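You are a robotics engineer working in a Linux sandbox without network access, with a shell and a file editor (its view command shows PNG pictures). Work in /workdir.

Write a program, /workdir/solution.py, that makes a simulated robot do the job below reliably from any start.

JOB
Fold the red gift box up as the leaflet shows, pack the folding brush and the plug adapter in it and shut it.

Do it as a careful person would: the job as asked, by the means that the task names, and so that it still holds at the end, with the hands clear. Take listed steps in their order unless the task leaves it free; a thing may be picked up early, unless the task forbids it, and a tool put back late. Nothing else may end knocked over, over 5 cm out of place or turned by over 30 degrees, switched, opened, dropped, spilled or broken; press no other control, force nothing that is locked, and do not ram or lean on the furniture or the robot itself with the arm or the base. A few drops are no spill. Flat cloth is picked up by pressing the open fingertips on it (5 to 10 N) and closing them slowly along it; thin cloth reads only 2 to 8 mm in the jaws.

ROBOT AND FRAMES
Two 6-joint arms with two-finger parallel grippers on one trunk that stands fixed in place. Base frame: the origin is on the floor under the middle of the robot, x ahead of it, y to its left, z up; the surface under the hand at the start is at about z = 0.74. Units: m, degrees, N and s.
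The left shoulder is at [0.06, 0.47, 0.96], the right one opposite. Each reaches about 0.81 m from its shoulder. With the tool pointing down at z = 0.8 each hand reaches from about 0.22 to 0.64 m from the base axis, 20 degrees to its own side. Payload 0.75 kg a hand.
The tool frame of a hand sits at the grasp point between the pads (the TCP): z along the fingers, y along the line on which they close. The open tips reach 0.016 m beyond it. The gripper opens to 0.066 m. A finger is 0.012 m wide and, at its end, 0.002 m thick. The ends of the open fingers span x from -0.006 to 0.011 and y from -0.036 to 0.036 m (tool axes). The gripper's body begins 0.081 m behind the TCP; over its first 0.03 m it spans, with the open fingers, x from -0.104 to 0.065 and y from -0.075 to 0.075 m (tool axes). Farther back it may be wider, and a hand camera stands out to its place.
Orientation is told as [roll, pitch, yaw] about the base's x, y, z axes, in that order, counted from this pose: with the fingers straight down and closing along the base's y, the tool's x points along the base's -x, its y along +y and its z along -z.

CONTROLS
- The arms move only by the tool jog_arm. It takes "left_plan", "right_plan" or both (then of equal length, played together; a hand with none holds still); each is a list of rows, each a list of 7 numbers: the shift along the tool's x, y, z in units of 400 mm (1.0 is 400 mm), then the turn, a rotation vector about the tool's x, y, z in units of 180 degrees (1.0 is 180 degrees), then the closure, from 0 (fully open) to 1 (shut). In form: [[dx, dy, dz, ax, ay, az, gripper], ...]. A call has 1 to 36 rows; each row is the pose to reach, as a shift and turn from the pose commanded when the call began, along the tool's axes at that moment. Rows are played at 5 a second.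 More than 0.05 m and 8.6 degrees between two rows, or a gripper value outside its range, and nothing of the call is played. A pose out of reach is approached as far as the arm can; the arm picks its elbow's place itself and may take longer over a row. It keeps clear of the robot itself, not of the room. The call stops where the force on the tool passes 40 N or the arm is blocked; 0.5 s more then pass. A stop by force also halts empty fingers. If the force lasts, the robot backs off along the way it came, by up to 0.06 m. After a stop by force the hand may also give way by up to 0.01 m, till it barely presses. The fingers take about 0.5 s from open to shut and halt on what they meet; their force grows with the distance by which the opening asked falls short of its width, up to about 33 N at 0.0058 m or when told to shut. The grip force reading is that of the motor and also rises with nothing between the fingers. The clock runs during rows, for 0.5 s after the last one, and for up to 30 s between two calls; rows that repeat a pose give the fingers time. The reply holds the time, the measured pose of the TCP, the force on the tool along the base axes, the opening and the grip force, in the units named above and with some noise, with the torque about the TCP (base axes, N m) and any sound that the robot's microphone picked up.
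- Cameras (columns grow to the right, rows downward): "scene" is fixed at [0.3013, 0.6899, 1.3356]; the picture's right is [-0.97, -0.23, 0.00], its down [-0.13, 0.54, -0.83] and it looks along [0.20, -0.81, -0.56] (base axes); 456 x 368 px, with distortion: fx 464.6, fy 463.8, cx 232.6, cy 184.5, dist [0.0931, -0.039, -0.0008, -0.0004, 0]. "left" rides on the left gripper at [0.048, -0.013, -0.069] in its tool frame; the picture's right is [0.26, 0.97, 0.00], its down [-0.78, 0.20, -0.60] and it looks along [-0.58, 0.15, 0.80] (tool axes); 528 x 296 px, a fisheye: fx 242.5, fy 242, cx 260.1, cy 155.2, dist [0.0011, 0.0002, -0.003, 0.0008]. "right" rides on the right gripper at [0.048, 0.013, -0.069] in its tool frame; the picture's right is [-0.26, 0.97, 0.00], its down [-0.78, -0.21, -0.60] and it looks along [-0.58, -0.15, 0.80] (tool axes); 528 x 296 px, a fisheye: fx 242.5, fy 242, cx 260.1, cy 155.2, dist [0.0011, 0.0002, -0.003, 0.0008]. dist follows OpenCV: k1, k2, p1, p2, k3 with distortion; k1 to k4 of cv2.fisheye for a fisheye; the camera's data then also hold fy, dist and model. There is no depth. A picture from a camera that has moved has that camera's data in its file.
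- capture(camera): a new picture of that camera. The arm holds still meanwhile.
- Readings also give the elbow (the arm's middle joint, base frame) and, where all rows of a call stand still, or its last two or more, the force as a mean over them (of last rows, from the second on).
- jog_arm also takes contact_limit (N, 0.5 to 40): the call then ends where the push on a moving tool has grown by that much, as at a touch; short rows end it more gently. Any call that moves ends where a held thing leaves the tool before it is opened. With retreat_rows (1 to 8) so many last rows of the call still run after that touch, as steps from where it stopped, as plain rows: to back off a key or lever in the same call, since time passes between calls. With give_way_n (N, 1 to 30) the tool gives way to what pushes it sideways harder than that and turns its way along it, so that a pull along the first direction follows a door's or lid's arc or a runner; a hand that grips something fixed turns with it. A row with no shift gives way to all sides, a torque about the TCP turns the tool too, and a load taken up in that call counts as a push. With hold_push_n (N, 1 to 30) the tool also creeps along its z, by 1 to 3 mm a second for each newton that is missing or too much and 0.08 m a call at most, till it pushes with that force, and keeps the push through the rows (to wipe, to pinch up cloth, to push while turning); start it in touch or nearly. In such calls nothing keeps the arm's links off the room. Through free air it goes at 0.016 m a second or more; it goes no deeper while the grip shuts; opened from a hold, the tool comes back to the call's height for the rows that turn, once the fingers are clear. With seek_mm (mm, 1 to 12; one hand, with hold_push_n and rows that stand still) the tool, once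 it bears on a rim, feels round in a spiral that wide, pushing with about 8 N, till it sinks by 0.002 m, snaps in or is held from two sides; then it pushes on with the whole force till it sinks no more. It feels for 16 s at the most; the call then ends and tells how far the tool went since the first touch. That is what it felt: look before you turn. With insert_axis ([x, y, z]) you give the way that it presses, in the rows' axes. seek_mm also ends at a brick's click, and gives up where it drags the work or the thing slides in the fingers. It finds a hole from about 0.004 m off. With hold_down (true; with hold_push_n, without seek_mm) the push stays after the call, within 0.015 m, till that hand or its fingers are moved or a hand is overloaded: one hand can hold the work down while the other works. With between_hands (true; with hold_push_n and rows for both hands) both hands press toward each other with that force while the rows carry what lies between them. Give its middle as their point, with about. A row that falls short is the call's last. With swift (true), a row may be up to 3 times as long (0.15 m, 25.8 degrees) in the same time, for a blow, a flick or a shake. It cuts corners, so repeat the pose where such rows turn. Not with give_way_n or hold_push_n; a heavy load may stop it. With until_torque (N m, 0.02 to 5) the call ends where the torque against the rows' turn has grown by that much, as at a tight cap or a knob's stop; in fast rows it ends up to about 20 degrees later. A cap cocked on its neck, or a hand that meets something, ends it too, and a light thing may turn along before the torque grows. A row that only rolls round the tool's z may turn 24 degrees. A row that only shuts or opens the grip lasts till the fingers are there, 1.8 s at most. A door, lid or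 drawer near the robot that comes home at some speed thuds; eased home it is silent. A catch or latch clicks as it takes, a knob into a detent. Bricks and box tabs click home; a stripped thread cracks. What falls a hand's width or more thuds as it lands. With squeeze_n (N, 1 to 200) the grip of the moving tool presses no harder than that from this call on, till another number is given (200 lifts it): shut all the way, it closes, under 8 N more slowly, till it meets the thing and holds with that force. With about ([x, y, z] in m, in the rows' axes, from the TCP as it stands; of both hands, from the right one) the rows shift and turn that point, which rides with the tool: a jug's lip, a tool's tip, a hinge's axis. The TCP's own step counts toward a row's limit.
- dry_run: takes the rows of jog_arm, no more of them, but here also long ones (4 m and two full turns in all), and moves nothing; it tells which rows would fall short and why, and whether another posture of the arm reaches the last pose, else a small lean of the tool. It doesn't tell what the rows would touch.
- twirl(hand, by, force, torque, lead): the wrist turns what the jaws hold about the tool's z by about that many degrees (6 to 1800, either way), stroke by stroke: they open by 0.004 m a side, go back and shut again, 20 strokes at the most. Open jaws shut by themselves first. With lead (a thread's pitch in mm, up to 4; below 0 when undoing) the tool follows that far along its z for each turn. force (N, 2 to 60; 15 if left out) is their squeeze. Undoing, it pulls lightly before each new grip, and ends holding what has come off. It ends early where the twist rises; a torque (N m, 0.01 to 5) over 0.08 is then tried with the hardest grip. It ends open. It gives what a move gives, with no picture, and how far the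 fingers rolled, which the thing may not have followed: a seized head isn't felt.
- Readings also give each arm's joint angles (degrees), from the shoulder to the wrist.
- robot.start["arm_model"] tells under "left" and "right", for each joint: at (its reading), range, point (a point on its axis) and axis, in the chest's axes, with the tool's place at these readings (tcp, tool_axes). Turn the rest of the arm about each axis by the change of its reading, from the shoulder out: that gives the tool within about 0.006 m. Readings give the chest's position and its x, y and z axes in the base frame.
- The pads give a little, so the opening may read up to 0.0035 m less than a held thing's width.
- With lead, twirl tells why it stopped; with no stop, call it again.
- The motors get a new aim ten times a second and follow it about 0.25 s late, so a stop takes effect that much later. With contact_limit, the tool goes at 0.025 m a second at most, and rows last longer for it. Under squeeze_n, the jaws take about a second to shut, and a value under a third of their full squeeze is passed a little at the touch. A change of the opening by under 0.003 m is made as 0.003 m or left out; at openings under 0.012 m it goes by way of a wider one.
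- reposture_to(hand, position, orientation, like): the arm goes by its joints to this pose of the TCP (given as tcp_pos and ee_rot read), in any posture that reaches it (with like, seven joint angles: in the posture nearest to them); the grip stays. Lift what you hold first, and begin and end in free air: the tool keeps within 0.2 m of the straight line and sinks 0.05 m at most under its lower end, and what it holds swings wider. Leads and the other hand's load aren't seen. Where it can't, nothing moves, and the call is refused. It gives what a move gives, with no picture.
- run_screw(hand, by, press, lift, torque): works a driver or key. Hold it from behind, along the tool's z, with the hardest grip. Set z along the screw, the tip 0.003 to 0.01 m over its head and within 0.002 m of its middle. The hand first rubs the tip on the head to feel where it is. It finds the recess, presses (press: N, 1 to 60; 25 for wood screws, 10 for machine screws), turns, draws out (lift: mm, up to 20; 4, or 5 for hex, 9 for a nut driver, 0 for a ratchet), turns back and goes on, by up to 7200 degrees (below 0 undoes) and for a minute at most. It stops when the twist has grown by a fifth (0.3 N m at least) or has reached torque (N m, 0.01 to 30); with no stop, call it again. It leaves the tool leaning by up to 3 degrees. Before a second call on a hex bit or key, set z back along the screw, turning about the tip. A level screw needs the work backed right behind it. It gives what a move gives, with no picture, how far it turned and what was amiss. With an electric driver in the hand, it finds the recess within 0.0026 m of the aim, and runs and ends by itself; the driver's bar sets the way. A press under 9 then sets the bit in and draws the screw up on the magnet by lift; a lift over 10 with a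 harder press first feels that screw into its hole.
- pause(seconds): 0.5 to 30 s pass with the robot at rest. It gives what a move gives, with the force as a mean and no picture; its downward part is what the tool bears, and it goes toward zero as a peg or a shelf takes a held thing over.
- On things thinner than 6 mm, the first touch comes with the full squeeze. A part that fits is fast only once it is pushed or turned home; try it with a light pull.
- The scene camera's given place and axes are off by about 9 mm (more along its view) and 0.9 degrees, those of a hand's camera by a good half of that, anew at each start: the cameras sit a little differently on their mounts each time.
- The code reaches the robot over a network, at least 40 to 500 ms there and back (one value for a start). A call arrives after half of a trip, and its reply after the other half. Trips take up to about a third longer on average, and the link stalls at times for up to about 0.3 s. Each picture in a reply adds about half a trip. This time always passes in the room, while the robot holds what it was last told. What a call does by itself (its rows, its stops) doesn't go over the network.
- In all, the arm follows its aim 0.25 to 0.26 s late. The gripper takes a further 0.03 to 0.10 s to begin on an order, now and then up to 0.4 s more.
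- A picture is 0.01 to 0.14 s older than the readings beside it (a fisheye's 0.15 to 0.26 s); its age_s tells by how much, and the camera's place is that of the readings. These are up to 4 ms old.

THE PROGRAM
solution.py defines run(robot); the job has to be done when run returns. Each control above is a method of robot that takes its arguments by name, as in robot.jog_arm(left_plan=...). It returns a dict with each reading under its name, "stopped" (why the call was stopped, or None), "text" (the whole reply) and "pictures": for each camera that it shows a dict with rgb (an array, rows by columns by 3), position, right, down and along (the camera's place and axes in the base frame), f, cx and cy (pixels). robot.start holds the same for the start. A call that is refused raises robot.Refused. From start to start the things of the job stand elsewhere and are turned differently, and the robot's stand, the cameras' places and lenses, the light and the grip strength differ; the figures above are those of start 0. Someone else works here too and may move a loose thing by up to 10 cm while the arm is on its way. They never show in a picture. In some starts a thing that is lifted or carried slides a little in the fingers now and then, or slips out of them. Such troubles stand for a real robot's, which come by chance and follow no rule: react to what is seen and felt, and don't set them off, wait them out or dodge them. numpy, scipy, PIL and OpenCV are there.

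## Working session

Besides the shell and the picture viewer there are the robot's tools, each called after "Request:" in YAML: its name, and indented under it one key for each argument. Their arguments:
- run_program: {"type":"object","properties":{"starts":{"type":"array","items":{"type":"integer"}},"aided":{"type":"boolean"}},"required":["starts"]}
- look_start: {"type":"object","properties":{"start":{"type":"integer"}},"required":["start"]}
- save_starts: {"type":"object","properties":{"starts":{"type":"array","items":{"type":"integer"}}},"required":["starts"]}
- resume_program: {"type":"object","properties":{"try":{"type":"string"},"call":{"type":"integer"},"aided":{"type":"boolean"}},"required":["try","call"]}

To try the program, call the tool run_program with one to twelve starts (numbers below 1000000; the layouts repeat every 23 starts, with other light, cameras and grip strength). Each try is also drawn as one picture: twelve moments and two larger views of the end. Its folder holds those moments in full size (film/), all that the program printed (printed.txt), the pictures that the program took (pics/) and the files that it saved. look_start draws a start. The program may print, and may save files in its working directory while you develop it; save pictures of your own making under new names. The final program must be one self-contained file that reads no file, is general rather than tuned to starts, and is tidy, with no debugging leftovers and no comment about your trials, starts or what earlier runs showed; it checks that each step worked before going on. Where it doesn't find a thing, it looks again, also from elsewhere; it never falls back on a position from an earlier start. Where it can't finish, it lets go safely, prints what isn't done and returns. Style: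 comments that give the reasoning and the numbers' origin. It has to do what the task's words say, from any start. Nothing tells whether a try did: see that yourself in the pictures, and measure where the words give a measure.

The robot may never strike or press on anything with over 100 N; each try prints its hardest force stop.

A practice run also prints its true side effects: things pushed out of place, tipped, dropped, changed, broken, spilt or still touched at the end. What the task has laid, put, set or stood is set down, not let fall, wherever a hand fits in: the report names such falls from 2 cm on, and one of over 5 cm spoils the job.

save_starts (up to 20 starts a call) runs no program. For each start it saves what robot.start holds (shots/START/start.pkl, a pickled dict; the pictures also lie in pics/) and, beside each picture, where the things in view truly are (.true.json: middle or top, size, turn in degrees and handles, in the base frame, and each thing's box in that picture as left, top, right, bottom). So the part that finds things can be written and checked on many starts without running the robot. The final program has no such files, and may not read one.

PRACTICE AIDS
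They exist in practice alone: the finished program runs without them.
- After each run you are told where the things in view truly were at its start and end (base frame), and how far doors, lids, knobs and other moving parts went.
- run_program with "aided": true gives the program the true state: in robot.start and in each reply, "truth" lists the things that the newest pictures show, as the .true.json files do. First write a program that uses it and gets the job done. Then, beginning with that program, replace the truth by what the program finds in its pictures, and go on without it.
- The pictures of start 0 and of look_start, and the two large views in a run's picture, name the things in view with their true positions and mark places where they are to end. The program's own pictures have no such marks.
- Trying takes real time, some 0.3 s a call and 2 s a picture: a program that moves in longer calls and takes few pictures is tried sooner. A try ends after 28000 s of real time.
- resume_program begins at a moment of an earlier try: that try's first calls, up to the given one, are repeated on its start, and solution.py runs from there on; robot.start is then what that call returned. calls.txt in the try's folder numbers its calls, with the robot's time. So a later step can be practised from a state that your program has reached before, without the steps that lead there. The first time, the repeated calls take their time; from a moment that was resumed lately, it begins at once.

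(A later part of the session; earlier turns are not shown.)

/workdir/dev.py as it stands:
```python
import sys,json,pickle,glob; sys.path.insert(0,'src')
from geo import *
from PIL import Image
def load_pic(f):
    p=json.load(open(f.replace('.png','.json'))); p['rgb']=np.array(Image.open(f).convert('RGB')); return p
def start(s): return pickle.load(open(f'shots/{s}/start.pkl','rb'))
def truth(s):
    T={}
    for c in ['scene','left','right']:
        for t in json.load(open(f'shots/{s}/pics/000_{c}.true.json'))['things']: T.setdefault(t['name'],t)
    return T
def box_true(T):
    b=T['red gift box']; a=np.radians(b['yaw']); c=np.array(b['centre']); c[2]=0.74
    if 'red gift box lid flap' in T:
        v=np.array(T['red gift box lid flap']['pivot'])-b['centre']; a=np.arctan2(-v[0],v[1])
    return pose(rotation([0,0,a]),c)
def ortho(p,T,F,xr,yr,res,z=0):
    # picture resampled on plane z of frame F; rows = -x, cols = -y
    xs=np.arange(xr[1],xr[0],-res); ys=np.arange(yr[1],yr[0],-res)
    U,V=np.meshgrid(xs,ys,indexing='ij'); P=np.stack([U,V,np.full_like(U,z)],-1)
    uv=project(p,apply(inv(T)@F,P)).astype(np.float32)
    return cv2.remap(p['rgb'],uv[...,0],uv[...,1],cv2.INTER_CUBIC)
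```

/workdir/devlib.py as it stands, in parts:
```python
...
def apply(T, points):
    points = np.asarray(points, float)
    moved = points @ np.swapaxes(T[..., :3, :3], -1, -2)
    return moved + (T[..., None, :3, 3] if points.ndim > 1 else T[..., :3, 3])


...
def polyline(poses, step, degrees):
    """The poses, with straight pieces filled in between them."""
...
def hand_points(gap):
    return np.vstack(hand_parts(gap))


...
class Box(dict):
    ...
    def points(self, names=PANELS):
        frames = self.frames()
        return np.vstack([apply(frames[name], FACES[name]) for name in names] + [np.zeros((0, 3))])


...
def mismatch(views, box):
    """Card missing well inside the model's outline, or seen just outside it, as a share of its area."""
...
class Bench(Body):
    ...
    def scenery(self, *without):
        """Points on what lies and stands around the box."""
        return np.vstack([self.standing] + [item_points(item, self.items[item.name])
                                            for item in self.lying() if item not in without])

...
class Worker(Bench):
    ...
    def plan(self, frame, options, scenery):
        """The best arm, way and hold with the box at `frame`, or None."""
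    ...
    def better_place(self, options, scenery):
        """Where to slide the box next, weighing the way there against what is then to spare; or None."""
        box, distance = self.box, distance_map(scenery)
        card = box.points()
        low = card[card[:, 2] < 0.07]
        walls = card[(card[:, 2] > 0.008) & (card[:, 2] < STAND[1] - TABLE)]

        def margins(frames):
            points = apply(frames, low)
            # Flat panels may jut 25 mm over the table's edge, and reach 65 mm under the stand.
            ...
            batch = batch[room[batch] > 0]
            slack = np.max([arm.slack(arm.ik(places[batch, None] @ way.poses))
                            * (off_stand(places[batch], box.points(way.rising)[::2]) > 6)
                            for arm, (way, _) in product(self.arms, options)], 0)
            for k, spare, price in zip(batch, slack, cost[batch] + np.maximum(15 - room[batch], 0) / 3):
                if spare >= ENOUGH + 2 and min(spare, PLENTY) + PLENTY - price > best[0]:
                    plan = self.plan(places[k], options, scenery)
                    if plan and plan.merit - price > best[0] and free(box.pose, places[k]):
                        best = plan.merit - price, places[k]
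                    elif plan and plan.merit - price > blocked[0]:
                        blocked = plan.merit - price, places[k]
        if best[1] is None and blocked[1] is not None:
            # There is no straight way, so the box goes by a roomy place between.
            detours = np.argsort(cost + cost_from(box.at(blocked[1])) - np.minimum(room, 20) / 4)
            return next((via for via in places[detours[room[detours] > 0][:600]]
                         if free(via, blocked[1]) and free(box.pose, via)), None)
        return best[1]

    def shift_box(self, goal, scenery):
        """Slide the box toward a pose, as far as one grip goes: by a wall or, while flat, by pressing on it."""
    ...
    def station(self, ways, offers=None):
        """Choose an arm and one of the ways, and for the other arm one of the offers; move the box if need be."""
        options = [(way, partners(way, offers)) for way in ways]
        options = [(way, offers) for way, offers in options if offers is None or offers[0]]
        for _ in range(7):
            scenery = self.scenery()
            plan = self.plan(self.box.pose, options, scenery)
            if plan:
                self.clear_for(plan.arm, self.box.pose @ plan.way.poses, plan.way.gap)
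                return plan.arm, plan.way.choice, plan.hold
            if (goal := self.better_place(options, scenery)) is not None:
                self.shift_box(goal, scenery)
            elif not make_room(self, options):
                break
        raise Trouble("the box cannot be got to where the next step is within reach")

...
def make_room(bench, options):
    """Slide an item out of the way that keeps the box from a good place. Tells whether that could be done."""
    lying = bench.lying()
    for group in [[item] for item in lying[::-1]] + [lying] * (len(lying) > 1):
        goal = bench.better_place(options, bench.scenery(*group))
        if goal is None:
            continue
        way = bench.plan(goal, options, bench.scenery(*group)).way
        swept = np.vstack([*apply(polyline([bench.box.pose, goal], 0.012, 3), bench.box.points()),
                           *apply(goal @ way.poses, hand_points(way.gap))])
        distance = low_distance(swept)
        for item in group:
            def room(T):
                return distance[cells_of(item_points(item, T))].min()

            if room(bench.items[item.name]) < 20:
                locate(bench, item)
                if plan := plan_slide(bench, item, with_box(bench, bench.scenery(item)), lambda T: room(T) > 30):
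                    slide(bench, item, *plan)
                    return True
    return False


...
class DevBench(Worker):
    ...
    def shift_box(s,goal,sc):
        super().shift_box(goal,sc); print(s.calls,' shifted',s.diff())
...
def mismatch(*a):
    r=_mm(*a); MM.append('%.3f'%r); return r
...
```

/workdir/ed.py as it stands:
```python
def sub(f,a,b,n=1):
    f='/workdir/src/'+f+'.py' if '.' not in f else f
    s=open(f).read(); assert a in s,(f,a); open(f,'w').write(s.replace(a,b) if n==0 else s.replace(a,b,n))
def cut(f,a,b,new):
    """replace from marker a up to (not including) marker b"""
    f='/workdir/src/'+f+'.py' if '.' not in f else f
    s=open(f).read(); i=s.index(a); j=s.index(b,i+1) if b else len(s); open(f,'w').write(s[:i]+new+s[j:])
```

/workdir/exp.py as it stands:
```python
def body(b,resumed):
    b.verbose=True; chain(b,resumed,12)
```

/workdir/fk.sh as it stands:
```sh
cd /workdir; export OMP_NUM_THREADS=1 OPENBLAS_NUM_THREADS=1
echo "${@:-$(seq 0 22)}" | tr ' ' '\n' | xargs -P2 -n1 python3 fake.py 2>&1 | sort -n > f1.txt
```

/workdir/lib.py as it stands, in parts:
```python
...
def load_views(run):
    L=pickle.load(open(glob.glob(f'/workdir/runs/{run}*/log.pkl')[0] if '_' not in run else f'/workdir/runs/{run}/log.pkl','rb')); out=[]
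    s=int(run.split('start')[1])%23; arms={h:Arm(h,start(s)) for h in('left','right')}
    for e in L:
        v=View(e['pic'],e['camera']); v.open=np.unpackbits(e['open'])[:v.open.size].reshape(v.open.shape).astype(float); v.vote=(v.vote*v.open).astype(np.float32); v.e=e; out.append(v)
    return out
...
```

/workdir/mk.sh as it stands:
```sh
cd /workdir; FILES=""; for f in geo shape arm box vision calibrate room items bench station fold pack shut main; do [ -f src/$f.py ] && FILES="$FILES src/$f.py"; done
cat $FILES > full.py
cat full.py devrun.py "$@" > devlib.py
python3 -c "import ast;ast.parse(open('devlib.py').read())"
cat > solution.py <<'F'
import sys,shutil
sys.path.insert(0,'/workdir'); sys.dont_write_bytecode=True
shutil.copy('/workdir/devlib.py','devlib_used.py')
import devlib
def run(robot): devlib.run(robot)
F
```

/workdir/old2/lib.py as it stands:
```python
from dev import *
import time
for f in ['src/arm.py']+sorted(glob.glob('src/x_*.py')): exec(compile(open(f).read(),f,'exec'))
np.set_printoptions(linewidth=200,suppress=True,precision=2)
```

```bash
cd /workdir && cat src/fold.py src/box.py src/shape.py
```

```text
# ----------------------------------------------------------------- folding
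# A crease that is held for 5 s keeps about 0.63 of its bend beyond 8 degrees, so all
# that has to stay up by itself is bent well past its place.

SET = 25                          # rows that make those 5 s
LOW = -1.4                        # the roll at which, as the wrist gives, both fingertips bear: on card and on the table
SPINS = 1, -1                     # which finger is the inner one
# A panel's length out from its crease, and the places along the crease where it can be taken (mm).
SPANS = {"right_side": (57, (0, -40, 40)), "left_side": (57, (0, -40, 40)), "right_wing": (50, (202,)),
         "left_wing": (50, (-202,)), "flap": (48.4, (0, -15, 15))}
BASE_PLACES = list(product((-25, 0, 25), (0, 15, 30, 45)))
TABS = 2
END_PLACES = [(0, 165), (0, 210), (0, -155)]


class Spot(namedtuple("Spot", "name spin along")):
    """A place and way round to take a panel that lies on the table."""

    def at(self, roll, gap, out=-3, up=0):
        return straddle(FLAT.hinge(self.name), roll, gap, self.spin, out, self.along, up)

    @property
    def pinch(self):
        return self.at(0, CARD, -CARD / 2)

    @property
    def poses(self):
        """The extremes of levering it up."""
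        return self.at(*np.transpose([(0, 66, -3, 65), (-4, 66, -3, 0), (25, 60, -3, 0), (48, 66, -3, 0),
                                      (48, 45, -3, 0), (0, 4, -3, 0)]))


def spots(*names):
    return [Spot(name, spin, along) for name in names for along in SPANS[name][1] for spin in SPINS]


def rest_angle(bend):
    return 0.63 * (bend - 8)


def span_of(box, name):
    """How far a panel reaches out from its crease, and how high (mm)."""
    angle = np.radians(box[name])
    return SPANS[name][0] * np.cos(angle) + CARD * np.sin(angle), SPANS[name][0] * np.sin(angle)


def stroke(bench, arm, spot, gap, inset, pull):
    """Bend a panel up that lies too low for a finger to get under it.

    One fingertip presses inside the crease while the other clamps the far edge, and the hand
    rolls up about the first. Both hold by friction alone, of about half their force. So the
    hand presses hard, squeezes little, and pulls inward, which loads the edge but not the tip.
    """
    name, at = spot.name, spot.at
    bench.anchor(arm, at(LOW, gap, -inset))
    bench.work(arm, *at(np.linspace(LOW, 20, 9), gap, -inset), push=pull - 21 * Z)
    # If the fingers have closed in, the edge has slipped off or the panel stands up already.
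    top = 48 if arm.gap > gap - 12 else 20
    # By now the crease has broken, and takes less force.
    bench.work(arm, *at(np.linspace(20, top, 10), gap, -inset), push=pull - 16 * Z, hold=SET - 5)
    if arm.gap > 1:
        beyond = np.degrees(np.arccos(np.clip((arm.gap - 0.6 * inset + 1) / SPANS[name][0], 0, 1)))
        bench.expect(**{name: max(rest_angle(top + beyond - 4), bench.box[name])})
    # The fingers open faster than the arm rises, so it stops pressing first.
    bench.work(arm, at(top, gap, -inset, 2), gap=min(arm.gap + 3, 66), hold=2)
    bench.work(arm, at(top, 66, -inset, 3), gap=66, hold=3)
    bench.work(arm, at(10, 66, -inset, 6))
    bench.leave(arm, bench.box.pose @ at(0, 66, -inset, 65))
    bench.look()


def stand_up(bench, arm, spot):
    """Get a panel upright and pinched at its root.

    From about 30 degrees on, its edge slides up the pad, and shutting the fingers is enough.
    """
    name, at = spot.name, spot.at
    for _ in range(6):
        pull = -3.5 * (bench.box.pose @ FLAT.hinge(name))[:3, 0]
        span, height = span_of(bench.box, name)
        steep = bench.box[name] > 38
        inset = 5 if steep else min((66 - span) / 2, 8)
        wide = min(span + 16, 66)
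        bench.approach(arm, at(LOW, wide, -inset, 25 + height), wide)
        bench.work(arm, at(LOW, wide, -inset), step=0.008)
        bench.go(arm, arm.goal, push=16 if steep else 21, hold=1)
        bench.expect(**{name: bench.box[name]})
        if steep:
            break
        gap = bench.grip(arm, bench.box.pose @ at(LOW, span + inset - 0.5, -inset), 6, push=pull - 21 * Z, least=span - 6)
        if gap < 1.2:
            raise Trouble("the edge was missed")
        if gap < span - 1 - height / 6:
            break
        stroke(bench, arm, spot, gap, inset, pull)
    else:
        raise Trouble("the panel did not come up")
    for gap in np.linspace(min(span, arm.gap - 6), 8, 4)[:4 * (arm.gap > 14)]:
        bench.work(arm, at(0, gap, -4), gap=gap, push=16, hold=1, squeeze_n=12)
    if not 1.2 < bench.grip(arm, bench.box.pose @ spot.pinch, 12, push=3) < 8:
        raise Trouble("the panel did not stand up between the fingers")
    bench.anchor(arm, spot.pinch)


def raise_panel(bench, names):
    """Stand a side or a wing up and lean it in by 45 degrees."""
    arm, spot, _ = bench.station([Way(spot, spot.poses, 66, rising=family(spot.name)) for spot in spots(*names)])
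    stand_up(bench, arm, spot)
    bench.expect(**{spot.name: 72})
    bench.work(arm, *spot.at(np.linspace(0, 45, 10), CARD, -CARD / 2, 4), push=2, hold=SET)
    bench.work(arm, spot.at(0, CARD, -3, 2))
    bench.release(arm, 50, bench.box.pose @ spot.at(0, 50, -8, 2))
    bench.leave(arm, bench.box.pose @ spot.at(0, 50, -8, 65))


def overbend_side(bench, names):
    """Push a side over to 152 degrees with one pad, 47 mm from the crease: then it stays upright."""
    def at(name, spin, angle):
        x, _, z = np.moveaxis(1000 * apply(turn(1, -np.asarray(angle)), mm(47, 0, -CARD / 2)), -1, 0)
        return straddle(bench.box.hinge(name), 0, 40, spin, x - 40, 0, z - CARD / 2)

    ways = [Way((name, spin), np.array([move(0, 0, 35) @ at(name, spin, 45), *at(name, spin, (45, 90, 152))]), 40)
            for name, spin in product(names, SPINS)]
    arm, (name, spin), hold = bench.station(ways, holds([bench.box], END_PLACES, 40))
    bench.hold(bench.other(arm), hold, 6)
    start = bench.box[name] - 14
    bench.approach(arm, move(0, 0, 35) @ at(name, spin, start), 40)
    bench.expect(**{name: 89}, **{ear: -14 for ear in EARS if PANELS[ear].parent == name})
    bench.work(arm, *at(name, spin, np.linspace(start, 135, 11)))
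    down = (bench.box.pose @ bench.box.hinge(name) @ turn(1, -152))[:3, 2]
    bench.work(arm, at(name, spin, 152), push=12 * down, step=0.003, hold=SET + 5)
    bench.work(arm, *at(name, spin, np.linspace(135, 75, 8)))
    bench.leave(arm)
    bench.leave(bench.other(arm))


def on_ear(box, name, spin, depth):
    """A pinch on an ear from above, 38 mm from its crease and `depth` below its top."""
    x, y = np.sign(PANELS[name].corners[0])
    axes = np.transpose([-x * spin * Y, spin * Z, -x * X])
    return box.frames()[name] @ move(x * (146.5 - depth), y * (63.2 + 38), CARD / 2) @ pose(axes) @ FINGERTIP


def fold_ear(bench, names):
    """Swing an ear in to 150 degrees."""
    def at(name, spin, angle, side=88):
        return on_ear(bench.box.but(**{PANELS[name].parent: side, name: angle}), name, spin, 13)

    ways = [Way((name, spin), np.array([move(0, 0, 30) @ at(name, spin, -14), *at(name, spin, np.linspace(-14, 150, 8)),
                                        move(0, 0, 35) @ at(name, spin, 90)]), 26)
            for name, spin in product(names, SPINS)]
    arm, (name, spin), hold = bench.station(ways, holds([bench.box], END_PLACES, 40))
    bench.hold(bench.other(arm), hold, 6)
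    start = bench.box[name]
    first = at(name, spin, start, bench.box[PANELS[name].parent])
    bench.approach(arm, move(0, 0, 30) @ first, 30)
    bench.work(arm, first, step=0.008)
    if not 1.2 < bench.grip(arm, arm.goal, 8) < 6:
        raise Trouble("the ear was missed")
    bench.expect(**{name: 89})
    bench.work(arm, *at(name, spin, np.linspace(start, 150, 22)), push=1, hold=SET)
    bench.work(arm, *at(name, spin, np.linspace(150, 90, 8)), push=1)
    bench.release(arm, 20)
    bench.leave(arm)
    bench.leave(bench.other(arm))


def crease_front(bench, _):
    """Tip the box forward by a front ear, so that the table bends the front wall.

    Levering it up like the sides would break the inner wall's crease first; a broken crease
    takes all further bend, and the wall would then jam on the floor instead of rolling over.
    """
    def tipped(angle):
        return CREASES["front"] @ turn(1, angle) @ inv(CREASES["front"])

    def at(name, spin):
        return on_ear(bench.box, name, spin, 30)

    top = 45
    swept = apply(tipped(np.linspace(10, top, 6)), bench.box.points(family("back"))).reshape(-1, 3)

    def clear(name, spin):
        return lambda arm, frame: arm.clearance(arm.ik(frame @ tipped(top) @ at(name, spin)), CARD, apply(frame, swept)) > 15

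    ways = [Way((name, spin), np.array([move(0, 0, 45) @ at(name, spin), *tipped(np.linspace(0, top, 4)) @ at(name, spin)]),
                20, rising=PANELS, suits=clear(name, spin))
            for name, spin in product(("right_front_ear", "left_front_ear"), SPINS)]
    arm, choice, _ = bench.station(ways)
    bench.park(bench.other(arm))
    bench.approach(arm, move(0, 0, 45) @ at(*choice), 24)
    bench.work(arm, at(*choice), step=0.008)
    if not 1.2 < bench.grip(arm, arm.goal, 25) < 6:
        raise Trouble("the ear was missed")
    bench.expect(front=rest_angle(top))
    bench.work(arm, *tipped(np.linspace(0, top, 16)) @ at(*choice), push=4, hold=SET)
    bench.work(arm, *tipped(np.linspace(top, 0, 16)) @ at(*choice), push=2)
    bench.release(arm, 24)
    bench.leave(arm, move(0, 0, 45) @ arm.goal)


# Rolling the inner wall over: angles of front, rim and inner wall; the hand's roll; the outer
# finger's distance from the front wall; the inner finger's place on the inner wall.
ROLL_OVER = np.array([(62, 0, 0, 28, 50, 36), (88, 20, 8, 28, 35, 36), (84, 66, 10, 28, 10, 42),
                      (84, 83, 15, 25, 4, 44), (86, 90, 25, 14, 3, 45), (88, 95, 35, 0, 3, 47),
                      (88, 95, 50, 0, 4, 49), (88, 95, 64, 0, 4, 50)], float)


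def cupping(box, spin, keys):
    """One finger behind the front wall and the other on the inner wall's back. Gives poses and gaps."""
    front, rim, inner, roll, free, reach = keys.T
    frames = box.but(front=front, rim=rim, inner=inner).frames()
    tip = frames["inner"] @ move(0, -PANELS["inner"].distance - reach, 0)
    height = 1000 * (inv(frames["front"]) @ tip)[:, 2, 3]
    gaps = np.minimum(64, (height + free) / np.cos(np.radians(roll - 90 + front)))
    return straddle(pose(p=tip[:, :3, 3]) @ turn(2, -90), -roll, gaps, spin), gaps


def across_front(spin, gap, along=0, up=9):
    """The outer fingertip at the foot of the front wall, the other `gap` farther in."""
    return straddle(move(along, gap - 70, up) @ turn(2, -90), 0, gap, spin)


def roll_inner_wall(bench, _):
    """Raise the front wall and roll the inner wall over the ears."""
    def scooping(spin, front, gap):
        """The far edge on a pad, 20 mm from the fingertip, with the hand leaning out."""
        edge = Box(front=front).frames()["inner"] @ move(0, -187, 0)
        return straddle(pose(p=edge[..., :3, 3]) @ turn(2, -90), -28, gap, spin) @ move(0, 0, 20)

    keys, start = ROLL_OVER, max(min(bench.box["front"], 55) - 5, 14)
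    ways = [Way(spin, np.array([move(0, -10, 30) @ scooping(spin, start, 4), scooping(spin, start, 4),
                                *cupping(bench.box, spin, keys)[0], across_front(spin, 9), across_front(spin, 30, up=80)]),
                64, slice(6), family("front")) for spin in SPINS]
    states = [bench.box.but(front=front, rim=rim, inner=inner + 5) for front, rim, inner, *_ in steps(keys[1:4], 2)]
    arm, spin, hold = bench.station(ways, holds(states, BASE_PLACES, 10))
    bench.hold(bench.other(arm), hold, 12)
    bench.approach(arm, move(0, -10, 30) @ scooping(spin, start, 4), 4)
    bench.work(arm, move(0, -10, 0) @ scooping(spin, start, 4))
    bench.expect(front=90, rim=81, inner=98)
    bench.work(arm, *scooping(spin, np.linspace(start, 50, 8), 4))
    bench.work(arm, scooping(spin, 58, 50), gap=50, hold=2)
    for k in range(len(keys) - 1):
        poses, gaps = cupping(bench.box, spin, np.linspace(keys[k], keys[k + 1], 7)[1:])
        bench.play(arm, arm.ik(bench.box.pose @ poses), gap=gaps, hold=2, push=3 * (k > 1))
        if k == 2:                # the wall is now between the fingers, and needs the holder's room
            bench.leave(bench.other(arm))
            bench.park(bench.other(arm))
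    press_home(bench, arm, spin)


def press_home(bench, arm, spin, along=0):
    """Shut the fingers on the double wall, which slides the tabs over their slots, and press them in."""
    for gap in (30, 25, 20, 16, 12.5):
        bench.work(arm, across_front(spin, gap, along), gap=gap, step=0.004, hold=2)
    # The tabs scrape over the floor, which takes the whole squeeze; easing it lets the wall slip up the pad.
    for _ in range(4):
        if bench.grip(arm, bench.box.pose @ across_front(spin, 9, along), 40, least=10) < 11:
            break
        bench.go(arm, arm.goal, gap=arm.gap + 4, hold=2)
    if not 6 < arm.gap < 11:
        raise Trouble("the inner wall did not come to the front wall")
    for up, force in ((8, 8), (7, 14), (6, 19), (5, 23), (4, 27)):
        if bench.clicks < TABS:
            bench.work(arm, across_front(spin, 9, along, up), push=force, step=0.002, hold=3)
    bench.work(arm, across_front(spin, 9, along), hold=2)
    bench.release(arm, 26)
    bench.leave(arm, move(0, 0, 75) @ arm.goal)


def press_tabs(bench, _):
    """Take the double wall anew, if possible at another place, when a tab has not clicked."""
    places = np.random.default_rng(round(bench.reply["time_s"])).permutation([-45, 0, 45])[:2]
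    ways = [Way((spin, along), np.array([across_front(spin, 44, along, up) for up in (80, 9)]), 44)
            for spin, along in product(SPINS, places)]
    arm, (spin, along), _ = bench.station(ways)
    bench.approach(arm, move(0, -5, 0) @ across_front(spin, 44, along, 80), 44)
    bench.work(arm, move(0, -5, 0) @ across_front(spin, 44, along))
    press_home(bench, arm, spin, along)


def swung(crease, grip, angle, roll, outward=0.0):
    """A pinch with its fingertips carried round a crease by `angle`, but the hand rolled by only `roll`."""
    axis = FLAT.hinge(crease) @ move(0, 0, -CARD / 2)
    tips = inv(axis) @ grip @ inv(FINGERTIP)
    place = apply(turn(1, -angle) @ move(outward, 0, 0), tips[:3, 3])
    return axis @ pose(p=place) @ turn(1, -roll) @ pose(tips[:3, :3]) @ FINGERTIP


def raise_back(bench, _):
    """Stand the flap up and lift lid and back wall by it; the lid's own crease stays flat."""
    def at(spot, angle, roll=0.0):
        return swung("back", spot.pinch, angle, roll, np.minimum(angle / 3, 3))

    ways = [Way(spot, np.array([*spot.poses, *at(spot, np.linspace(0, 95, 6)),
                                at(spot, 42, 52), at(spot, 44, 15) @ move(0, 0, -60)]), CARD, slice(6, None),
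                family("back")) for spot in spots("flap")]
    states = [bench.box.but(back=back, lid=8, flap=0) for back in (0, 70, 82, 94)]
    arm, spot, hold = bench.station(ways, holds(states, BASE_PLACES, 10))
    stand_up(bench, arm, spot)
    bench.hold(bench.other(arm), hold, 8)
    bench.expect(flap=52, back=40, lid=2)
    bench.work(arm, *at(spot, np.linspace(0, 94, 30)), hold=SET)
    # On the way up the flap was bent back, so it is set again on the way down.
    bench.work(arm, *at(spot, np.linspace(94, 55, 10)), *at(spot, *np.linspace((55, 0), (42, 52), 12).T), hold=SET)
    bench.work(arm, *at(spot, 44, np.linspace(48, 15, 6)))
    bench.release(arm, 40)
    bench.leave(arm, arm.goal @ move(0, 0, -60))
    bench.leave(bench.other(arm))


# ----------------------------------------------------------------- the box
# The box's frame has its origin on the table under the middle of the base and +y toward
# the lid. Sizes are in mm, measured on pictures of the flat blank.

CARD = 3.0
Panel = namedtuple("Panel", "parent heading distance corners")


def blank_panels():
    """Each panel hangs on a crease that lies `distance` from the origin, toward `heading`."""
    def whole(*half):
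        return np.array(half + tuple((-x, y) for x, y in half[::-1]), float)

    panels = {
        "base": Panel(None, 0, 0, whole((91.5, -66.5), (91.5, 66.5))),
        "front": Panel("base", -90, 66.5, whole((92, -123.5), (92, -66.5))),
        "rim": Panel("front", -90, 123.5, whole((88.8, -130.5), (89, -123.5))),
        "inner": Panel("rim", -90, 130.5, whole((33, -187), (34.5, -190), (65, -190), (66.5, -187),
                                                (86.5, -187), (88.8, -130.5))),
        "back": Panel("base", 90, 66.5, whole((92, 66.5), (92, 123.8))),
        "lid": Panel("back", 90, 123.8, whole((88, 123.8), (88, 246.6))),
        "flap": Panel("lid", 90, 246.6, whole((82, 246.6), (70.5, 295))),
    }
    side = np.array([(91.5, -63.2), (148.5, -63.2), (148.5, 63.2), (91.5, 63.2)])
    ear = np.array([(94.5, 63.2), (146.5, 63.2), (146.5, 104.3), (137, 122.5), (94.5, 122.5)])
    wing = np.array([(87, 128.3), (96, 130), (107, 137), (117, 148), (127, 163), (137, 182), (137, 221.5),
                     (87, 239.8)])
    for name, k, heading in (("right", 1, 0), ("left", -1, 180)):
        panels[f"{name}_side"] = Panel("base", heading, 91.5, side * (k, 1))
        panels[f"{name}_front_ear"] = Panel(f"{name}_side", -90, 63.2, ear * (k, -1))
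        panels[f"{name}_back_ear"] = Panel(f"{name}_side", 90, 63.2, ear * (k, 1))
        panels[f"{name}_wing"] = Panel("lid", heading, 87, wing * (k, 1))
    return panels


PANELS = blank_panels()
SIDES, EARS, WINGS = ([name for name in PANELS if name.endswith(kind)] for kind in ("side", "ear", "wing"))
CREASES = {name: turn(2, p.heading) @ move(p.distance, 0, CARD / 2) for name, p in PANELS.items()}


def family(name):
    """A panel and all that hang on it."""
    return [name] + [other for child, panel in PANELS.items() if panel.parent == name for other in family(child)]


def border(corners, step):
    """Points along a polygon, with the direction in which it goes on from each."""
    points, ways = [], []
    for a, b in zip(corners, np.roll(corners, -1, 0)):
        n = int(np.ceil(np.linalg.norm(b - a) / step))
        points += list(np.linspace(a, b, n, endpoint=False))
        ways += [unit(b - a)] * n
    return np.array(points), np.array(ways)


def face(corners, step=12):
    """Points (m) all over a panel, in the middle of the card."""
    ticks = [np.arange(a + step / 2, b - step / 3, step) for a, b in zip(corners.min(0), corners.max(0))]
    grid = np.stack(np.meshgrid(*ticks), -1).reshape(-1, 2)
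    inside = [cv2.pointPolygonTest(corners.astype(np.float32), p.tolist(), False) > 0 for p in grid]
    flat = np.vstack([border(corners, 8)[0], grid[np.array(inside, bool)]])
    return np.c_[flat, np.full(len(flat), CARD / 2)] / 1000


FACES = {name: face(panel.corners) for name, panel in PANELS.items()}


class Box(dict):
    """The box's place (x, y in mm, yaw) and the angles of its creases; arrays give stacks of poses."""

    def __missing__(self, name):
        return 0.0

    def but(self, **changes):
        return Box(self, **changes)

    def at(self, T):
        return self.but(x=1000 * T[0, 3], y=1000 * T[1, 3], yaw=np.degrees(np.arctan2(T[1, 0], T[0, 0])))

    @property
    def pose(self):
        return move(self["x"], self["y"], 1000 * TABLE) @ turn(2, self["yaw"])

    @property
    def locked(self):
        """Whether the inner wall's tabs are home: without them the front wall sinks back to 57 degrees."""
        return self["front"] > 84

    def frames(self):
        """For each panel the motion that takes it from the flat blank to its place in the box's frame."""
        frames = {"base": np.eye(4)}
        for name, panel in list(PANELS.items())[1:]:
            frames[name] = frames[panel.parent] @ CREASES[name] @ turn(1, -self[name]) @ inv(CREASES[name])
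        return frames

    def point(self, name, *flat):
        return apply(self.frames()[name], mm(*flat))

    def hinge(self, name):
        """Frame on the parent's inner face at a crease: x out across it, y along it, z up."""
        return self.frames()[PANELS[name].parent] @ CREASES[name] @ move(0, 0, CARD / 2)

    def points(self, names=PANELS):
        frames = self.frames()
        return np.vstack([apply(frames[name], FACES[name]) for name in names] + [np.zeros((0, 3))])


FLAT = Box()


# ---------------------------------------------------------- the hand's shape
# In the tool frame, in mm, from the robot's data and its outline in the scene camera.
# The fingers are pyramids that end at z = 16. The blocks (lowest and highest corner) are
# the rail, the motor and the two camera brackets.

BLOCKS = np.array([[(-32, -76, -100), (30, 76, -71)], [(-40, -28, -230), (28, 28, -100)],
                   [(-115, -24, -135), (-40, 24, -95)], [(30, -24, -92), (62, 24, -70)]], float)
FINGERTIP = move(-3, 0, -16)      # from the middle of the fingers' ends to the TCP
STAND = 0.18, 0.845               # the robot keeps its hands out of x and z both below these


def lattice(low, high, step):
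    """Points (m) on the edges of a block (mm)."""
    ticks = [np.linspace(a, b, int(np.ceil((b - a) / step)) + 1) for a, b in zip(low, high)]
    grid = np.stack(np.meshgrid(*ticks), -1).reshape(-1, 3)
    return grid[((grid == low) | (grid == high)).sum(1) >= 2] / 1000


BLOCK_POINTS = [lattice(*block, 20) for block in BLOCKS]
STAND_PARTS = [lattice((0, y, 760), (160, y + 100, 820), 40) for y in range(-500, 500, 100)]
LINK_POINTS = lattice((-35, -35, 0), (35, 35, 300), 35)


def hand_parts(gap):
    """Points that span the two fingers and the blocks."""
    back = np.array([0, 22, 44, 66, 87.0])
    w = np.minimum(back, 66)
    finger = np.vstack([np.c_[3 - 0.05 * w + side * (6 + 0.33 * w), gap / 2 + outer * (2 + 0.38 * w), 16 - back]
                        for side in (1, -1) for outer in (0, 1)]) / 1000
    return [finger, finger * (1, -1, 1), *BLOCK_POINTS]


def hand_points(gap):
    return np.vstack(hand_parts(gap))


def block(a, b, c):
    """Distance from a block, given how far a point lies outside of it along each axis."""
    outside = np.sqrt(np.maximum(a, 0) ** 2 + np.maximum(b, 0) ** 2 + np.maximum(c, 0) ** 2)
    return outside + np.minimum(np.maximum(np.maximum(a, b), c), 0)


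def hand_distance(T, gap, points):
    """Least distance (mm, below 0 inside) of the points from the hand, for each of its poses."""
    x, y, z = np.moveaxis(apply(inv(T), points).astype(np.float32) * 1000, -1, 0)
    w, y = np.clip(16 - z, 0, 66), np.abs(y)
    out = y - np.asarray(gap)[..., None] / 2
    d = block(0.95 * (np.abs(x - 3 + 0.05 * w) - 6 - 0.33 * w), np.maximum(-out, 0.93 * (out - 2 - 0.38 * w)),
              np.maximum(z - 16, -71 - z))
    for (x0, _, z0), (x1, y1, z1) in BLOCKS:
        d = np.minimum(d, block(np.maximum(x0 - x, x - x1), y - y1, np.maximum(z0 - z, z - z1)))
    return d.min(-1, initial=999)
```

```bash
cd /workdir && cat > e.py <<'E'
from ed import *
sub('station','"""Where to slide the box next, weighing the way there against what is then to spare; or None."""','"""The places by which to slide the box, weighing the way against what is then to spare; or None."""')
sub('station','best = plan.merit - price, places[k]\n                    elif','best = plan.merit - price, [places[k]]\n                    elif')
sub('station','return next((via for via in places','return next(([via, blocked[1]] for via in places')
sub('station','''            if (goal := self.better_place(options, scenery)) is not None:
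                self.shift_box(goal, scenery)''','''            if places := self.better_place(options, scenery):
                self.shift_box(places[0], scenery)''')
sub('pack','''        goal = bench.better_place(options, bench.scenery(*group))
        if goal is None:
            continue
        way = bench.plan(goal, options, bench.scenery(*group)).way
        swept = np.vstack([*apply(polyline([bench.box.pose, goal], 0.012, 3), bench.box.points()),
                           *apply(goal @ way.poses, hand_points(way.gap))])''','''        places = bench.better_place(options, bench.scenery(*group))
        if not places:
            continue
        way = bench.plan(places[-1], options, bench.scenery(*group)).way
        swept = np.vstack([*apply(polyline([bench.box.pose, *places], 0.012, 3), bench.box.points()),
                           *apply(places[-1] @ way.poses, hand_points(way.gap))])''')
E
python3 e.py && sh mk.sh exp.py && sh fk.sh 7 && cat f1.txt | cut -c1-400; cat runs/088_start11/dev.txt | head -20; cat lib.py; cat src/vision.py
```

```text
7 22s shifts 10 rows 4209 |rpa(295,-70,-29)R~p637,-111~(310,-90,-30)(370,50,-90)pL|osiR(415,70,-90)L|feapRLpL(325,-50,-50)R|cfr(325,-90,0)Rp|rin(325,-70,0)Rp|pta|rpaL(325,-70,-20)L|rbapL|pitRR|cliLp|tli(373,25,59)(385,50,80)L|pliL
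Traceback (most recent call last):
  File "/workdir/devlib.py", line 2331, in run
    try: body(b,robot.start['time_s']>0.5)
         ~~~~^^^^^^^^^^^^^^^^^^^^^^^^^^^^^
  File "/workdir/devlib.py", line 2335, in body
    b.verbose=True; chain(b,resumed,12)
                    ~~~~~^^^^^^^^^^^^^^
  File "/workdir/devlib.py", line 2323, in chain
    if not resumed: b.survey(b.calibrate()); print(b.diff(),'edge %.3f'%b.edge); b.stage=0; b.mark('s0')
                             ~~~~~~~~~~~^^
  File "/workdir/devlib.py", line 1220, in calibrate
    raise Trouble("the arms could not be calibrated")
devlib.Trouble: the arms could not be calibrated
import json,pickle,glob,time,sys
from PIL import Image
for f in 'geo shape arm box vision'.split()+[f for f in 'calibrate room items bench station fold pack shut main'.split() if glob.glob(f'/workdir/src/{f}.py')]: exec(compile(open(f'/workdir/src/{f}.py').read(),f'src/{f}.py','exec'))
np.set_printoptions(linewidth=200,suppress=True,precision=2)
def start(s): return pickle.load(open(f'/workdir/shots/{s}/start.pkl','rb'))
def truth(s):
    T={}
    for c in ['scene','left','right']:
        for t in json.load(open(f'/workdir/shots/{s}/pics/000_{c}.true.json'))['things']: T.setdefault(t['name'],t)
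    return T
def box_true(T):
    b=T['red gift box']; a=b['yaw']; c=np.array(b['centre'])
    if 'red gift box lid flap' in T:
        v=np.array(T['red gift box lid flap']['pivot'])-b['centre']; a=np.degrees(np.arctan2(-v[0],v[1]))
    return Box(x=c[0]*1000,y=c[1]*1000,yaw=a)
def draw(box,view,k=2,camera=None):
    im=cv2.resize(view.pic['rgb'],None,fx=k,fy=k,interpolation=cv2.INTER_CUBIC); fr=panel_frames(box,view.camera if camera is None else camera)
    hid=cv2.resize(1-view.open,None,fx=k,fy=k)>.5; im[hid]=im[hid]//2+np.uint8([0,0,60])
    uv=project(view.pic,on_panels(fr,EDGE_PANEL,np.c_[EDGE_START,edge_height(fr,0)]))
    for p in np.split(uv,EDGE_CUTS): cv2.polylines(im,[np.round(((np.clip(p,-900,1500)+.5)*k-.5)*16).astype(np.int32)],True,(0,255,0),1,cv2.LINE_AA,4)
    return im
def tile(ims,cols,out='v/a.png'):
    h=max(i.shape[0] for i in ims); w=max(i.shape[1] for i in ims); W=np.zeros((h*((len(ims)+cols-1)//cols),w*cols,3),np.uint8)
    for j,i in enumerate(ims): W[j//cols*h:j//cols*h+i.shape[0],j%cols*w:j%cols*w+i.shape[1]]=i
    Image.fromarray(W).save(out)
def load_views(run):
    L=pickle.load(open(glob.glob(f'/workdir/runs/{run}*/log.pkl')[0] if '_' not in run else f'/workdir/runs/{run}/log.pkl','rb')); out=[]
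    s=int(run.split('start')[1])%23; arms={h:Arm(h,start(s)) for h in('left','right')}
    for e in L:
        v=View(e['pic'],e['camera']); v.open=np.unpackbits(e['open'])[:v.open.size].reshape(v.open.shape).astype(float); v.vote=(v.vote*v.open).astype(np.float32); v.e=e; out.append(v)
    return out
def true_item(s,it):
    t=truth(s%23)[it.name]; return pose(p=[*t['centre'][:2],TABLE])@turn(2,t['yaw']+(90 if it is ADAPTER else 0))@move(-9*(it is ADAPTER),0,0)


# ------------------------------------------------------------ seeing the box
# The box is found by laying its model on the red in the pictures: first by area, which
# works from far off, then edge by edge, which is good to a fraction of a pixel.

def edge_table():
    """All panels' borders in 5 mm pieces: panel number, start, middle, direction, and whether red."""
    rows = []
    for number, panel in enumerate(PANELS.values()):
        starts, ways = border(panel.corners, 5)
        rows.append((np.full(len(starts), number), starts / 1000, (starts + np.roll(starts, -1, 0)) / 2000, ways))
    number, starts, middles, ways = map(np.concatenate, zip(*rows))
    # Edges cut across the flutes show the brown core, so only the face beside them is red.
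    return number, starts, middles, np.c_[ways, 0 * number], np.abs(ways[:, 1]) < 0.5


EDGE_PANEL, EDGE_START, EDGE_MIDDLE, EDGE_WAY, EDGE_RED = edge_table()
EDGE_CUTS = np.flatnonzero(np.diff(EDGE_PANEL)) + 1


class View:
    """A picture, the camera's true pose, and which pixels are surely card or surely not."""

    def __init__(self, pic, camera, robot_parts=()):
        self.pic, self.camera = pic, camera
        self.rgb = cv2.GaussianBlur(pic["rgb"].astype(np.float32), (0, 0), 0.7)
        self.size = np.array(self.rgb.shape[1::-1])
        self.red = self.rgb[..., 0] - self.rgb[..., 1:].max(2)
        self.open = 1.0 - cv2.dilate(self.hull(robot_parts), np.ones((15, 15)))
        if pic["model"] == "fisheye":         # its picture ends in a circle
            rows, columns = np.indices(self.open.shape)
            self.open[np.hypot(columns - pic["cx"], rows - pic["cy"]) > 1.05 * pic["f"]] = 0
        # Card has 0.5 to 0.6 of this share, lit or in shadow; wood and a warmly lit mat stay under 0.27.
        share = self.red / (self.rgb[..., 0] + 25)
        light = self.rgb[..., 1:].mean(2)
        clear = (share < 0.23) & (light > 0.25 * np.percentile(light, 92))
        self.vote = (self.open * (1.0 * (share > 0.33) - clear)).astype(np.float32)

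    def fill(self, polygons, zoom=1):
        mask = np.zeros(self.size[::-1] * zoom, np.uint8)
        for polygon in polygons:
            corners = ((np.clip(polygon, -900, 1500) + 0.5) * zoom - 0.5) * 16
            cv2.fillPoly(mask, [corners.round().astype(np.int32)], 1, shift=4)
        return mask

    def hull(self, bodies):
        """The pixels that convex bodies cover, each given by points of the room."""
        bodies = [apply(inv(self.camera), points) for points in bodies]
        return self.fill([cv2.convexHull(project(self.pic, p[p[:, 2] > 0.01]).astype(np.float32))[:, 0]
                          for p in bodies if (p[:, 2] > 0.01).any()])

    def pixels(self, points):
        """Where points of the room appear, and whether that is within the picture and not behind the robot."""
        points = apply(inv(self.camera), points)
        uv = project(self.pic, points)
        within = (points[..., 2] > 0.01) & (uv > 2).all(-1) & (uv < self.size - 3).all(-1)
        column, row = np.moveaxis(np.clip(uv, 0, self.size - 1).astype(int), -1, 0)
        return uv, within & (self.open[row, column] > 0)

    def at(self, image, points):
        """An image's values at a table of points of the room; NaN where they aren't seen."""
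        uv, seen = self.pixels(points)
        return np.where(seen, sample(image, uv), np.nan)


def panel_frames(box, camera):
    return inv(camera) @ box.pose @ np.array(list(box.frames().values()))


def on_panels(frames, number, points):
    return (frames[number, :3, :3] @ points[..., None])[..., 0] + frames[number, :3, 3]


def edge_height(frames, depth):
    """Height in the flat card of the red edge: depth 0 is the face toward the camera, 1 the other."""
    inner_face_seen = inv(frames)[EDGE_PANEL, 2, 3] > 0
    return np.where(inner_face_seen, 1 - depth * EDGE_RED, depth * EDGE_RED) * CARD / 1000


def silhouette(view, frames, depths=(0,), zoom=1):
    polygons = []
    for depth in depths:
        points = on_panels(frames, EDGE_PANEL, np.c_[EDGE_START, edge_height(frames, depth)])
        polygons += [uv for uv, z in zip(np.split(project(view.pic, points), EDGE_CUTS),
                                         np.split(points[:, 2], EDGE_CUTS)) if z.max() > 0]
    return view.fill(polygons, zoom)


def outline(view, frames):
    """The model's edge points that lie on its outline: panel number, flat place, pixel, outward normal."""
    mask = silhouette(view, frames, (0, 0.5, 1), zoom=3)
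    keep = np.r_[np.ones_like(EDGE_RED), EDGE_RED]
    number, way = np.r_[EDGE_PANEL, EDGE_PANEL][keep], np.r_[EDGE_WAY, EDGE_WAY][keep]
    flat = np.vstack([np.c_[EDGE_MIDDLE, edge_height(frames, depth)] for depth in (0, 1)])[keep]
    points = on_panels(frames, number, flat)
    uv = project(view.pic, points)
    along = project(view.pic, on_panels(frames, number, flat + way / 1000)) - uv
    normal = unit(along[:, ::-1] * (1, -1) + 1e-9)
    free = [sample(mask, (uv[:, None] + k * normal[:, None] * [[0.6], [3], [5]] + 0.5) * 3 - 0.5).max(1) == 0
            for k in (1, -1)]
    ok = (free[0] != free[1]) & (points[:, 2] > 0.01) & (uv > 4).all(1) & (uv < view.size - 5).all(1)
    return number[ok], flat[ok], uv[ok], (normal * np.where(free[0], 1, -1)[:, None])[ok]


def match(view, frames, reach):
    """For each outline point the nearest step from card to background, up to `reach` pixels away."""
    number, flat, uv, normal = outline(view, frames)
    if not len(uv):
        return number, flat, uv, normal
    steps = np.arange(-reach - 3, reach + 3.1, 0.5)
    line = uv[:, None] + normal[:, None] * steps[:, None]
    red, vote, offsets = sample(view.red, line), sample(view.vote, line), steps[6:-6]
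    drop = (red[:, 4:-8] - red[:, 8:-4]) * (vote[:, :-12] > 0.5) * (vote[:, 12:] < -0.5)
    best = np.clip(np.argmax(drop * (1 - 0.4 * np.abs(offsets) / reach), 1), 1, len(offsets) - 2)
    a, b, c = (drop[np.arange(len(uv)), best + k] for k in (-1, 0, 1))
    offset = offsets[best] + np.clip(0.25 * (a - c) / (a - 2 * b + c - 1e-9), -0.25, 0.25)
    ok = (b > 8) & (a > 0) & (c > 0) & (b >= a) & (b >= c)
    return number[ok], flat[ok], (uv + normal * offset[:, None])[ok], normal[ok]


def climb(score, x, count, sizes):
    """Compass search in the first `count` numbers of x."""
    best = score(x)
    for size in sizes:
        for _ in range(8):
            before = best
            for step in np.vstack([np.eye(len(x))[:count], -np.eye(len(x))[:count]]) * size:
                value = score(x + step)
                if value > best:
                    best, x = value, x + step
            if best == before:
                break
    return x


def fit_area(views, state, x, count, scans=()):
    """Fit by area. state(x) gives the panels' frames in each view; x is in standard deviations."""
    areas = [max(silhouette(view, frames).sum(), 2000) for view, frames in zip(views, state(x))]

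    def score(x):
        covered = [cv2.sumElems(view.vote * silhouette(view, frames))[0] for view, frames in zip(views, state(x))]
        return np.mean(np.divide(covered, areas)) - 0.001 * np.abs(x).sum()

    x = climb(score, x, count, (2, 1))
    for i, values in scans:
        x = max([x] + [np.where(np.arange(len(x)) == i, value, x) for value in values], key=score)
    return climb(score, x, count, (1, 0.5, 0.25))


def fit_edges(views, state, x, reaches=(10, 5, 3, 2)):
    """Fit by edges. Gives x, its information matrix, and how many points of the outline were met."""
    for reach in reaches:
        found = [match(view, frames, reach) for view, frames in zip(views, state(x))]

        def misses(x):
            return np.concatenate([((project(view.pic, on_panels(frames, number, flat)) - uv) * normal).sum(1)
                                   for view, frames, (number, flat, uv, normal) in zip(views, state(x), found)] + [x])

        fit = least_squares(misses, x, loss="cauchy", f_scale=max(reach / 4, 0.7), max_nfev=6)
        x = fit.x
    return x, fit.jac.T @ fit.jac, int((np.abs(fit.fun[:-len(x)]) < 1.5).sum())


def mismatch(views, box):
    """Card missing well inside the model's outline, or seen just outside it, as a share of its area."""
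    wrong = area = 0
    for view in views:
        mask = silhouette(view, panel_frames(box, view.camera), (0, 1))
        inner, outer, around = (op(mask, np.ones((n, n))) for op, n in ((cv2.erode, 5), (cv2.dilate, 5), (cv2.dilate, 41)))
        if box["back"]:           # from then on the items may hide the floor
            inner &= 1 - view.hull([apply(box.pose, lattice((-86, -56, 3), (86, 64, 28), 20))])
        wrong += np.sum(inner * (view.vote < 0)) + np.sum((around - outer) * (view.vote > 0))
        area += np.sum(mask * view.open)
    return wrong / area if area > 1500 else 1.0


def see_box(views, box, loose=(), shift=12.0):
    """Fit the box to the views. It may have shifted (mm); `loose` creases may be at any angle."""
    spread = {"x": shift, "y": shift, "yaw": shift / 3, **dict.fromkeys(loose, 12.0)}
    count = len(spread)
    # A crease that was never bent is flat; the others may have crept by a few degrees.
    spread.update({name: 2.0 for name in PANELS if box[name] and name not in spread})

    def model(x):
        values = {name: box[name] + spread[name] * value for name, value in zip(spread, x)}
        return box.but(**{name: min(max(value, -45), 115) if name in PANELS else value for name, value in values.items()})

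    def state(x):
        return [panel_frames(model(x), view.camera) for view in views]

    scans = [(3 + i, (np.arange(-15, 111, 15) - box[name]) / spread[name]) for i, name in enumerate(loose)]
    return model(fit_edges(views, state, fit_area(views, state, np.zeros(len(spread)), count, scans))[0])


def locate_camera(view, box):
    """The camera's pose in the box's frame and its information matrix, or None if too little is seen."""
    spread = np.array([0.03, 0.03, 0.03, 0.01, 0.01, 0.01])

    def state(x):
        return [panel_frames(box, view.camera @ twist(x * spread))]

    x, information, met = fit_edges([view], state, fit_area([view], state, np.zeros(6), 6), (20, 10, 5, 3, 2))
    if met < 60:
        return None
    return inv(box.pose) @ view.camera @ twist(x * spread), information / np.outer(spread, spread)


def search_box(views, box, distance, angle):
    """The place within that distance (mm) and angle at which most of the model lies on red, and that share."""
    points = np.random.default_rng(0).permutation(box.points())
    votes = [cv2.blur(view.vote, (5, 5)) for view in views]

    def best_near(x, y, yaw, ticks, count):
        x, y = np.add(list(product(ticks, ticks)), (x, y)).T
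        placed = apply(box.but(x=x, y=y, yaw=yaw).pose, points[:count])
        shares = np.clip(np.nansum([view.at(v, placed) for view, v in zip(views, votes)], 0), -1, 1).mean(1)
        return shares.max(), x[shares.argmax()], y[shares.argmax()], yaw

    coarse = [best_near(box["x"], box["y"], box["yaw"] + yaw, np.arange(-distance, distance + 1, 20), 250)
              for yaw in range(-angle, angle + 1, 12)]
    share, x, y, yaw = max(best_near(x, y, yaw + more, np.arange(-24, 25, 6), 2000)
                           for _, x, y, yaw in sorted(coarse)[-6:] for more in (-4, 0, 4))
    return box.but(x=x, y=y, yaw=wrap(yaw)), share
```

```bash
cd /workdir && ls -la runs/088_start11 | head -20 && cat > t.py <<'E'
from lib import *
V=load_views('088_start11')
print(len(V))
for i,v in enumerate(V):
    e=v.e; t=[t for t in e['truth'] if t['name']=='red gift box']
    print(i,e['call'],e['pic']['arm'],e['box'] and ['%.1f'%e['box'][k] for k in('x','y','yaw')],t and (t[0]['centre'],t[0]['yaw']), '%.3f'%mismatch([v],Box(e['box'])) if e['box'] else '') if i<32 or i%6==0 else 0
E
python3 t.py
```

```text
total 55076
drwxr-xr-x   4 agent agent     4096 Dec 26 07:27 .
drwxr-xr-x 121 agent agent     4096 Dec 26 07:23 ..
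-rw-r--r--   1 agent agent     7018 Jan  1  1970 calls.txt
-rw-r--r--   1 agent agent      649 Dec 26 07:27 dev.txt
-rw-r--r--   1 agent agent   113404 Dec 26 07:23 devlib_used.py
drwxr-xr-x   2 agent agent     4096 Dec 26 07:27 film
-rw-r--r--   1 agent agent  1416647 Jan  1  1970 film.png
-rw-r--r--   1 agent agent 54822881 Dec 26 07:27 log.pkl
drwxr-xr-x   2 agent agent    12288 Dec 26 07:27 pics
-rw-r--r--   1 agent agent        0 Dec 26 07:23 printed.txt
-rw-r--r--   1 agent agent      177 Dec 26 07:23 solution.py
111
0 3 None None ([0.302, -0.042, 0.741], -10.0) 
1 8 left None ([0.302, -0.042, 0.741], -10.0) 
2 9 right None ([0.302, -0.042, 0.741], -10.0) 
3 10 None None ([0.302, -0.042, 0.741], -10.0) 
4 15 left ['306.0', '66.0', '176.0'] ([0.302, -0.042, 0.741], -10.0) 0.060
5 16 right ['306.0', '66.0', '176.0'] ([0.302, -0.042, 0.741], -10.0) 0.077
6 17 left ['306.0', '58.0', '176.0'] ([0.302, -0.042, 0.741], -10.0) 0.056
7 18 right ['306.0', '58.0', '176.0'] ([0.302, -0.042, 0.741], -10.0) 0.060
8 23 left ['306.0', '58.0', '176.0'] ([0.302, -0.042, 0.741], -10.0) 0.131
9 26 left ['306.0', '58.0', '176.0'] ([0.302, -0.042, 0.741], -10.0) 0.093
10 29 left ['306.0', '58.0', '176.0'] ([0.302, -0.042, 0.741], -10.0) 0.098
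11 32 left ['306.0', '58.0', '176.0'] ([0.302, -0.042, 0.741], -10.0) 0.075
12 35 left ['306.0', '58.0', '176.0'] ([0.302, -0.042, 0.741], -10.0) 0.103
13 38 left ['306.0', '58.0', '176.0'] ([0.302, -0.042, 0.741], -10.0) 0.109
14 41 left ['306.0', '58.0', '176.0'] ([0.302, -0.042, 0.741], -10.0) 0.162
15 44 left ['306.0', '58.0', '176.0'] ([0.302, -0.042, 0.741], -10.0) 0.113
16 47 left ['306.0', '58.0', '176.0'] ([0.302, -0.042, 0.741], -10.0) 0.042
17 50 left ['306.0', '58.0', '176.0'] ([0.302, -0.042, 0.741], -10.0) 0.101
18 55 right ['306.0', '58.0', '176.0'] ([0.302, -0.042, 0.741], -10.0) 0.118
19 58 right ['306.0', '58.0', '176.0'] ([0.302, -0.042, 0.741], -10.0) 0.110
20 61 right ['306.0', '58.0', '176.0'] ([0.302, -0.042, 0.741], -10.0) 0.094
21 64 right ['306.0', '58.0', '176.0'] ([0.302, -0.042, 0.741], -10.0) 0.085
22 67 right ['306.0', '58.0', '176.0'] ([0.302, -0.042, 0.741], -10.0) 0.045
23 70 right ['306.0', '58.0', '176.0'] ([0.302, -0.042, 0.741], -10.0) 0.148
24 73 right ['306.0', '58.0', '176.0'] ([0.302, -0.042, 0.741], -10.0) 0.049
25 76 right ['306.0', '58.0', '176.0'] ([0.302, -0.042, 0.741], -10.0) 0.026
26 79 right ['306.0', '58.0', '176.0'] ([0.302, -0.042, 0.741], -10.0) 0.043
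27 82 right ['306.0', '58.0', '176.0'] ([0.302, -0.042, 0.741], -10.0) 0.052
28 87 left ['306.0', '58.0', '176.0'] ([0.302, -0.042, 0.741], -10.0) 0.051
29 88 right ['306.0', '58.0', '176.0'] ([0.302, -0.042, 0.741], -10.0) 0.055
30 89 None ['306.0', '58.0', '176.0'] ([0.302, -0.042, 0.741], -10.0) 0.091
31 94 left ['302.0', '-22.0', '-8.0'] ([0.302, -0.042, 0.741], -10.0) 0.059
36 109 left ['298.0', '12.0', '128.0'] ([0.302, -0.042, 0.741], -10.0) 0.175
42 127 left ['298.0', '12.0', '128.0'] ([0.302, -0.042, 0.741], -10.0) 0.153
48 147 right ['298.0', '12.0', '128.0'] ([0.302, -0.042, 0.741], -10.0) 0.105
54 165 right ['298.0', '12.0', '128.0'] ([0.302, -0.042, 0.741], -10.0) 0.132
60 183 left ['320.0', '54.0', '176.0'] ([0.302, -0.042, 0.741], -10.0) 0.034
66 201 left ['320.0', '54.0', '176.0'] ([0.302, -0.042, 0.741], -10.0) 0.102
72 221 right ['320.0', '54.0', '176.0'] ([0.302, -0.042, 0.741], -10.0) 0.114
78 239 right ['320.0', '54.0', '176.0'] ([0.302, -0.042, 0.741], -10.0) 0.071
84 255 None ['320.0', '54.0', '176.0'] ([0.302, -0.042, 0.741], -10.0) 0.116
90 269 left ['312.0', '74.0', '176.0'] ([0.302, -0.042, 0.741], -10.0) 0.108
96 287 left ['312.0', '74.0', '176.0'] ([0.302, -0.042, 0.741], -10.0) 0.049
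102 307 right ['312.0', '74.0', '176.0'] ([0.302, -0.042, 0.741], -10.0) 0.115
108 325 right ['312.0', '74.0', '176.0'] ([0.302, -0.042, 0.741], -10.0) 0.094
```

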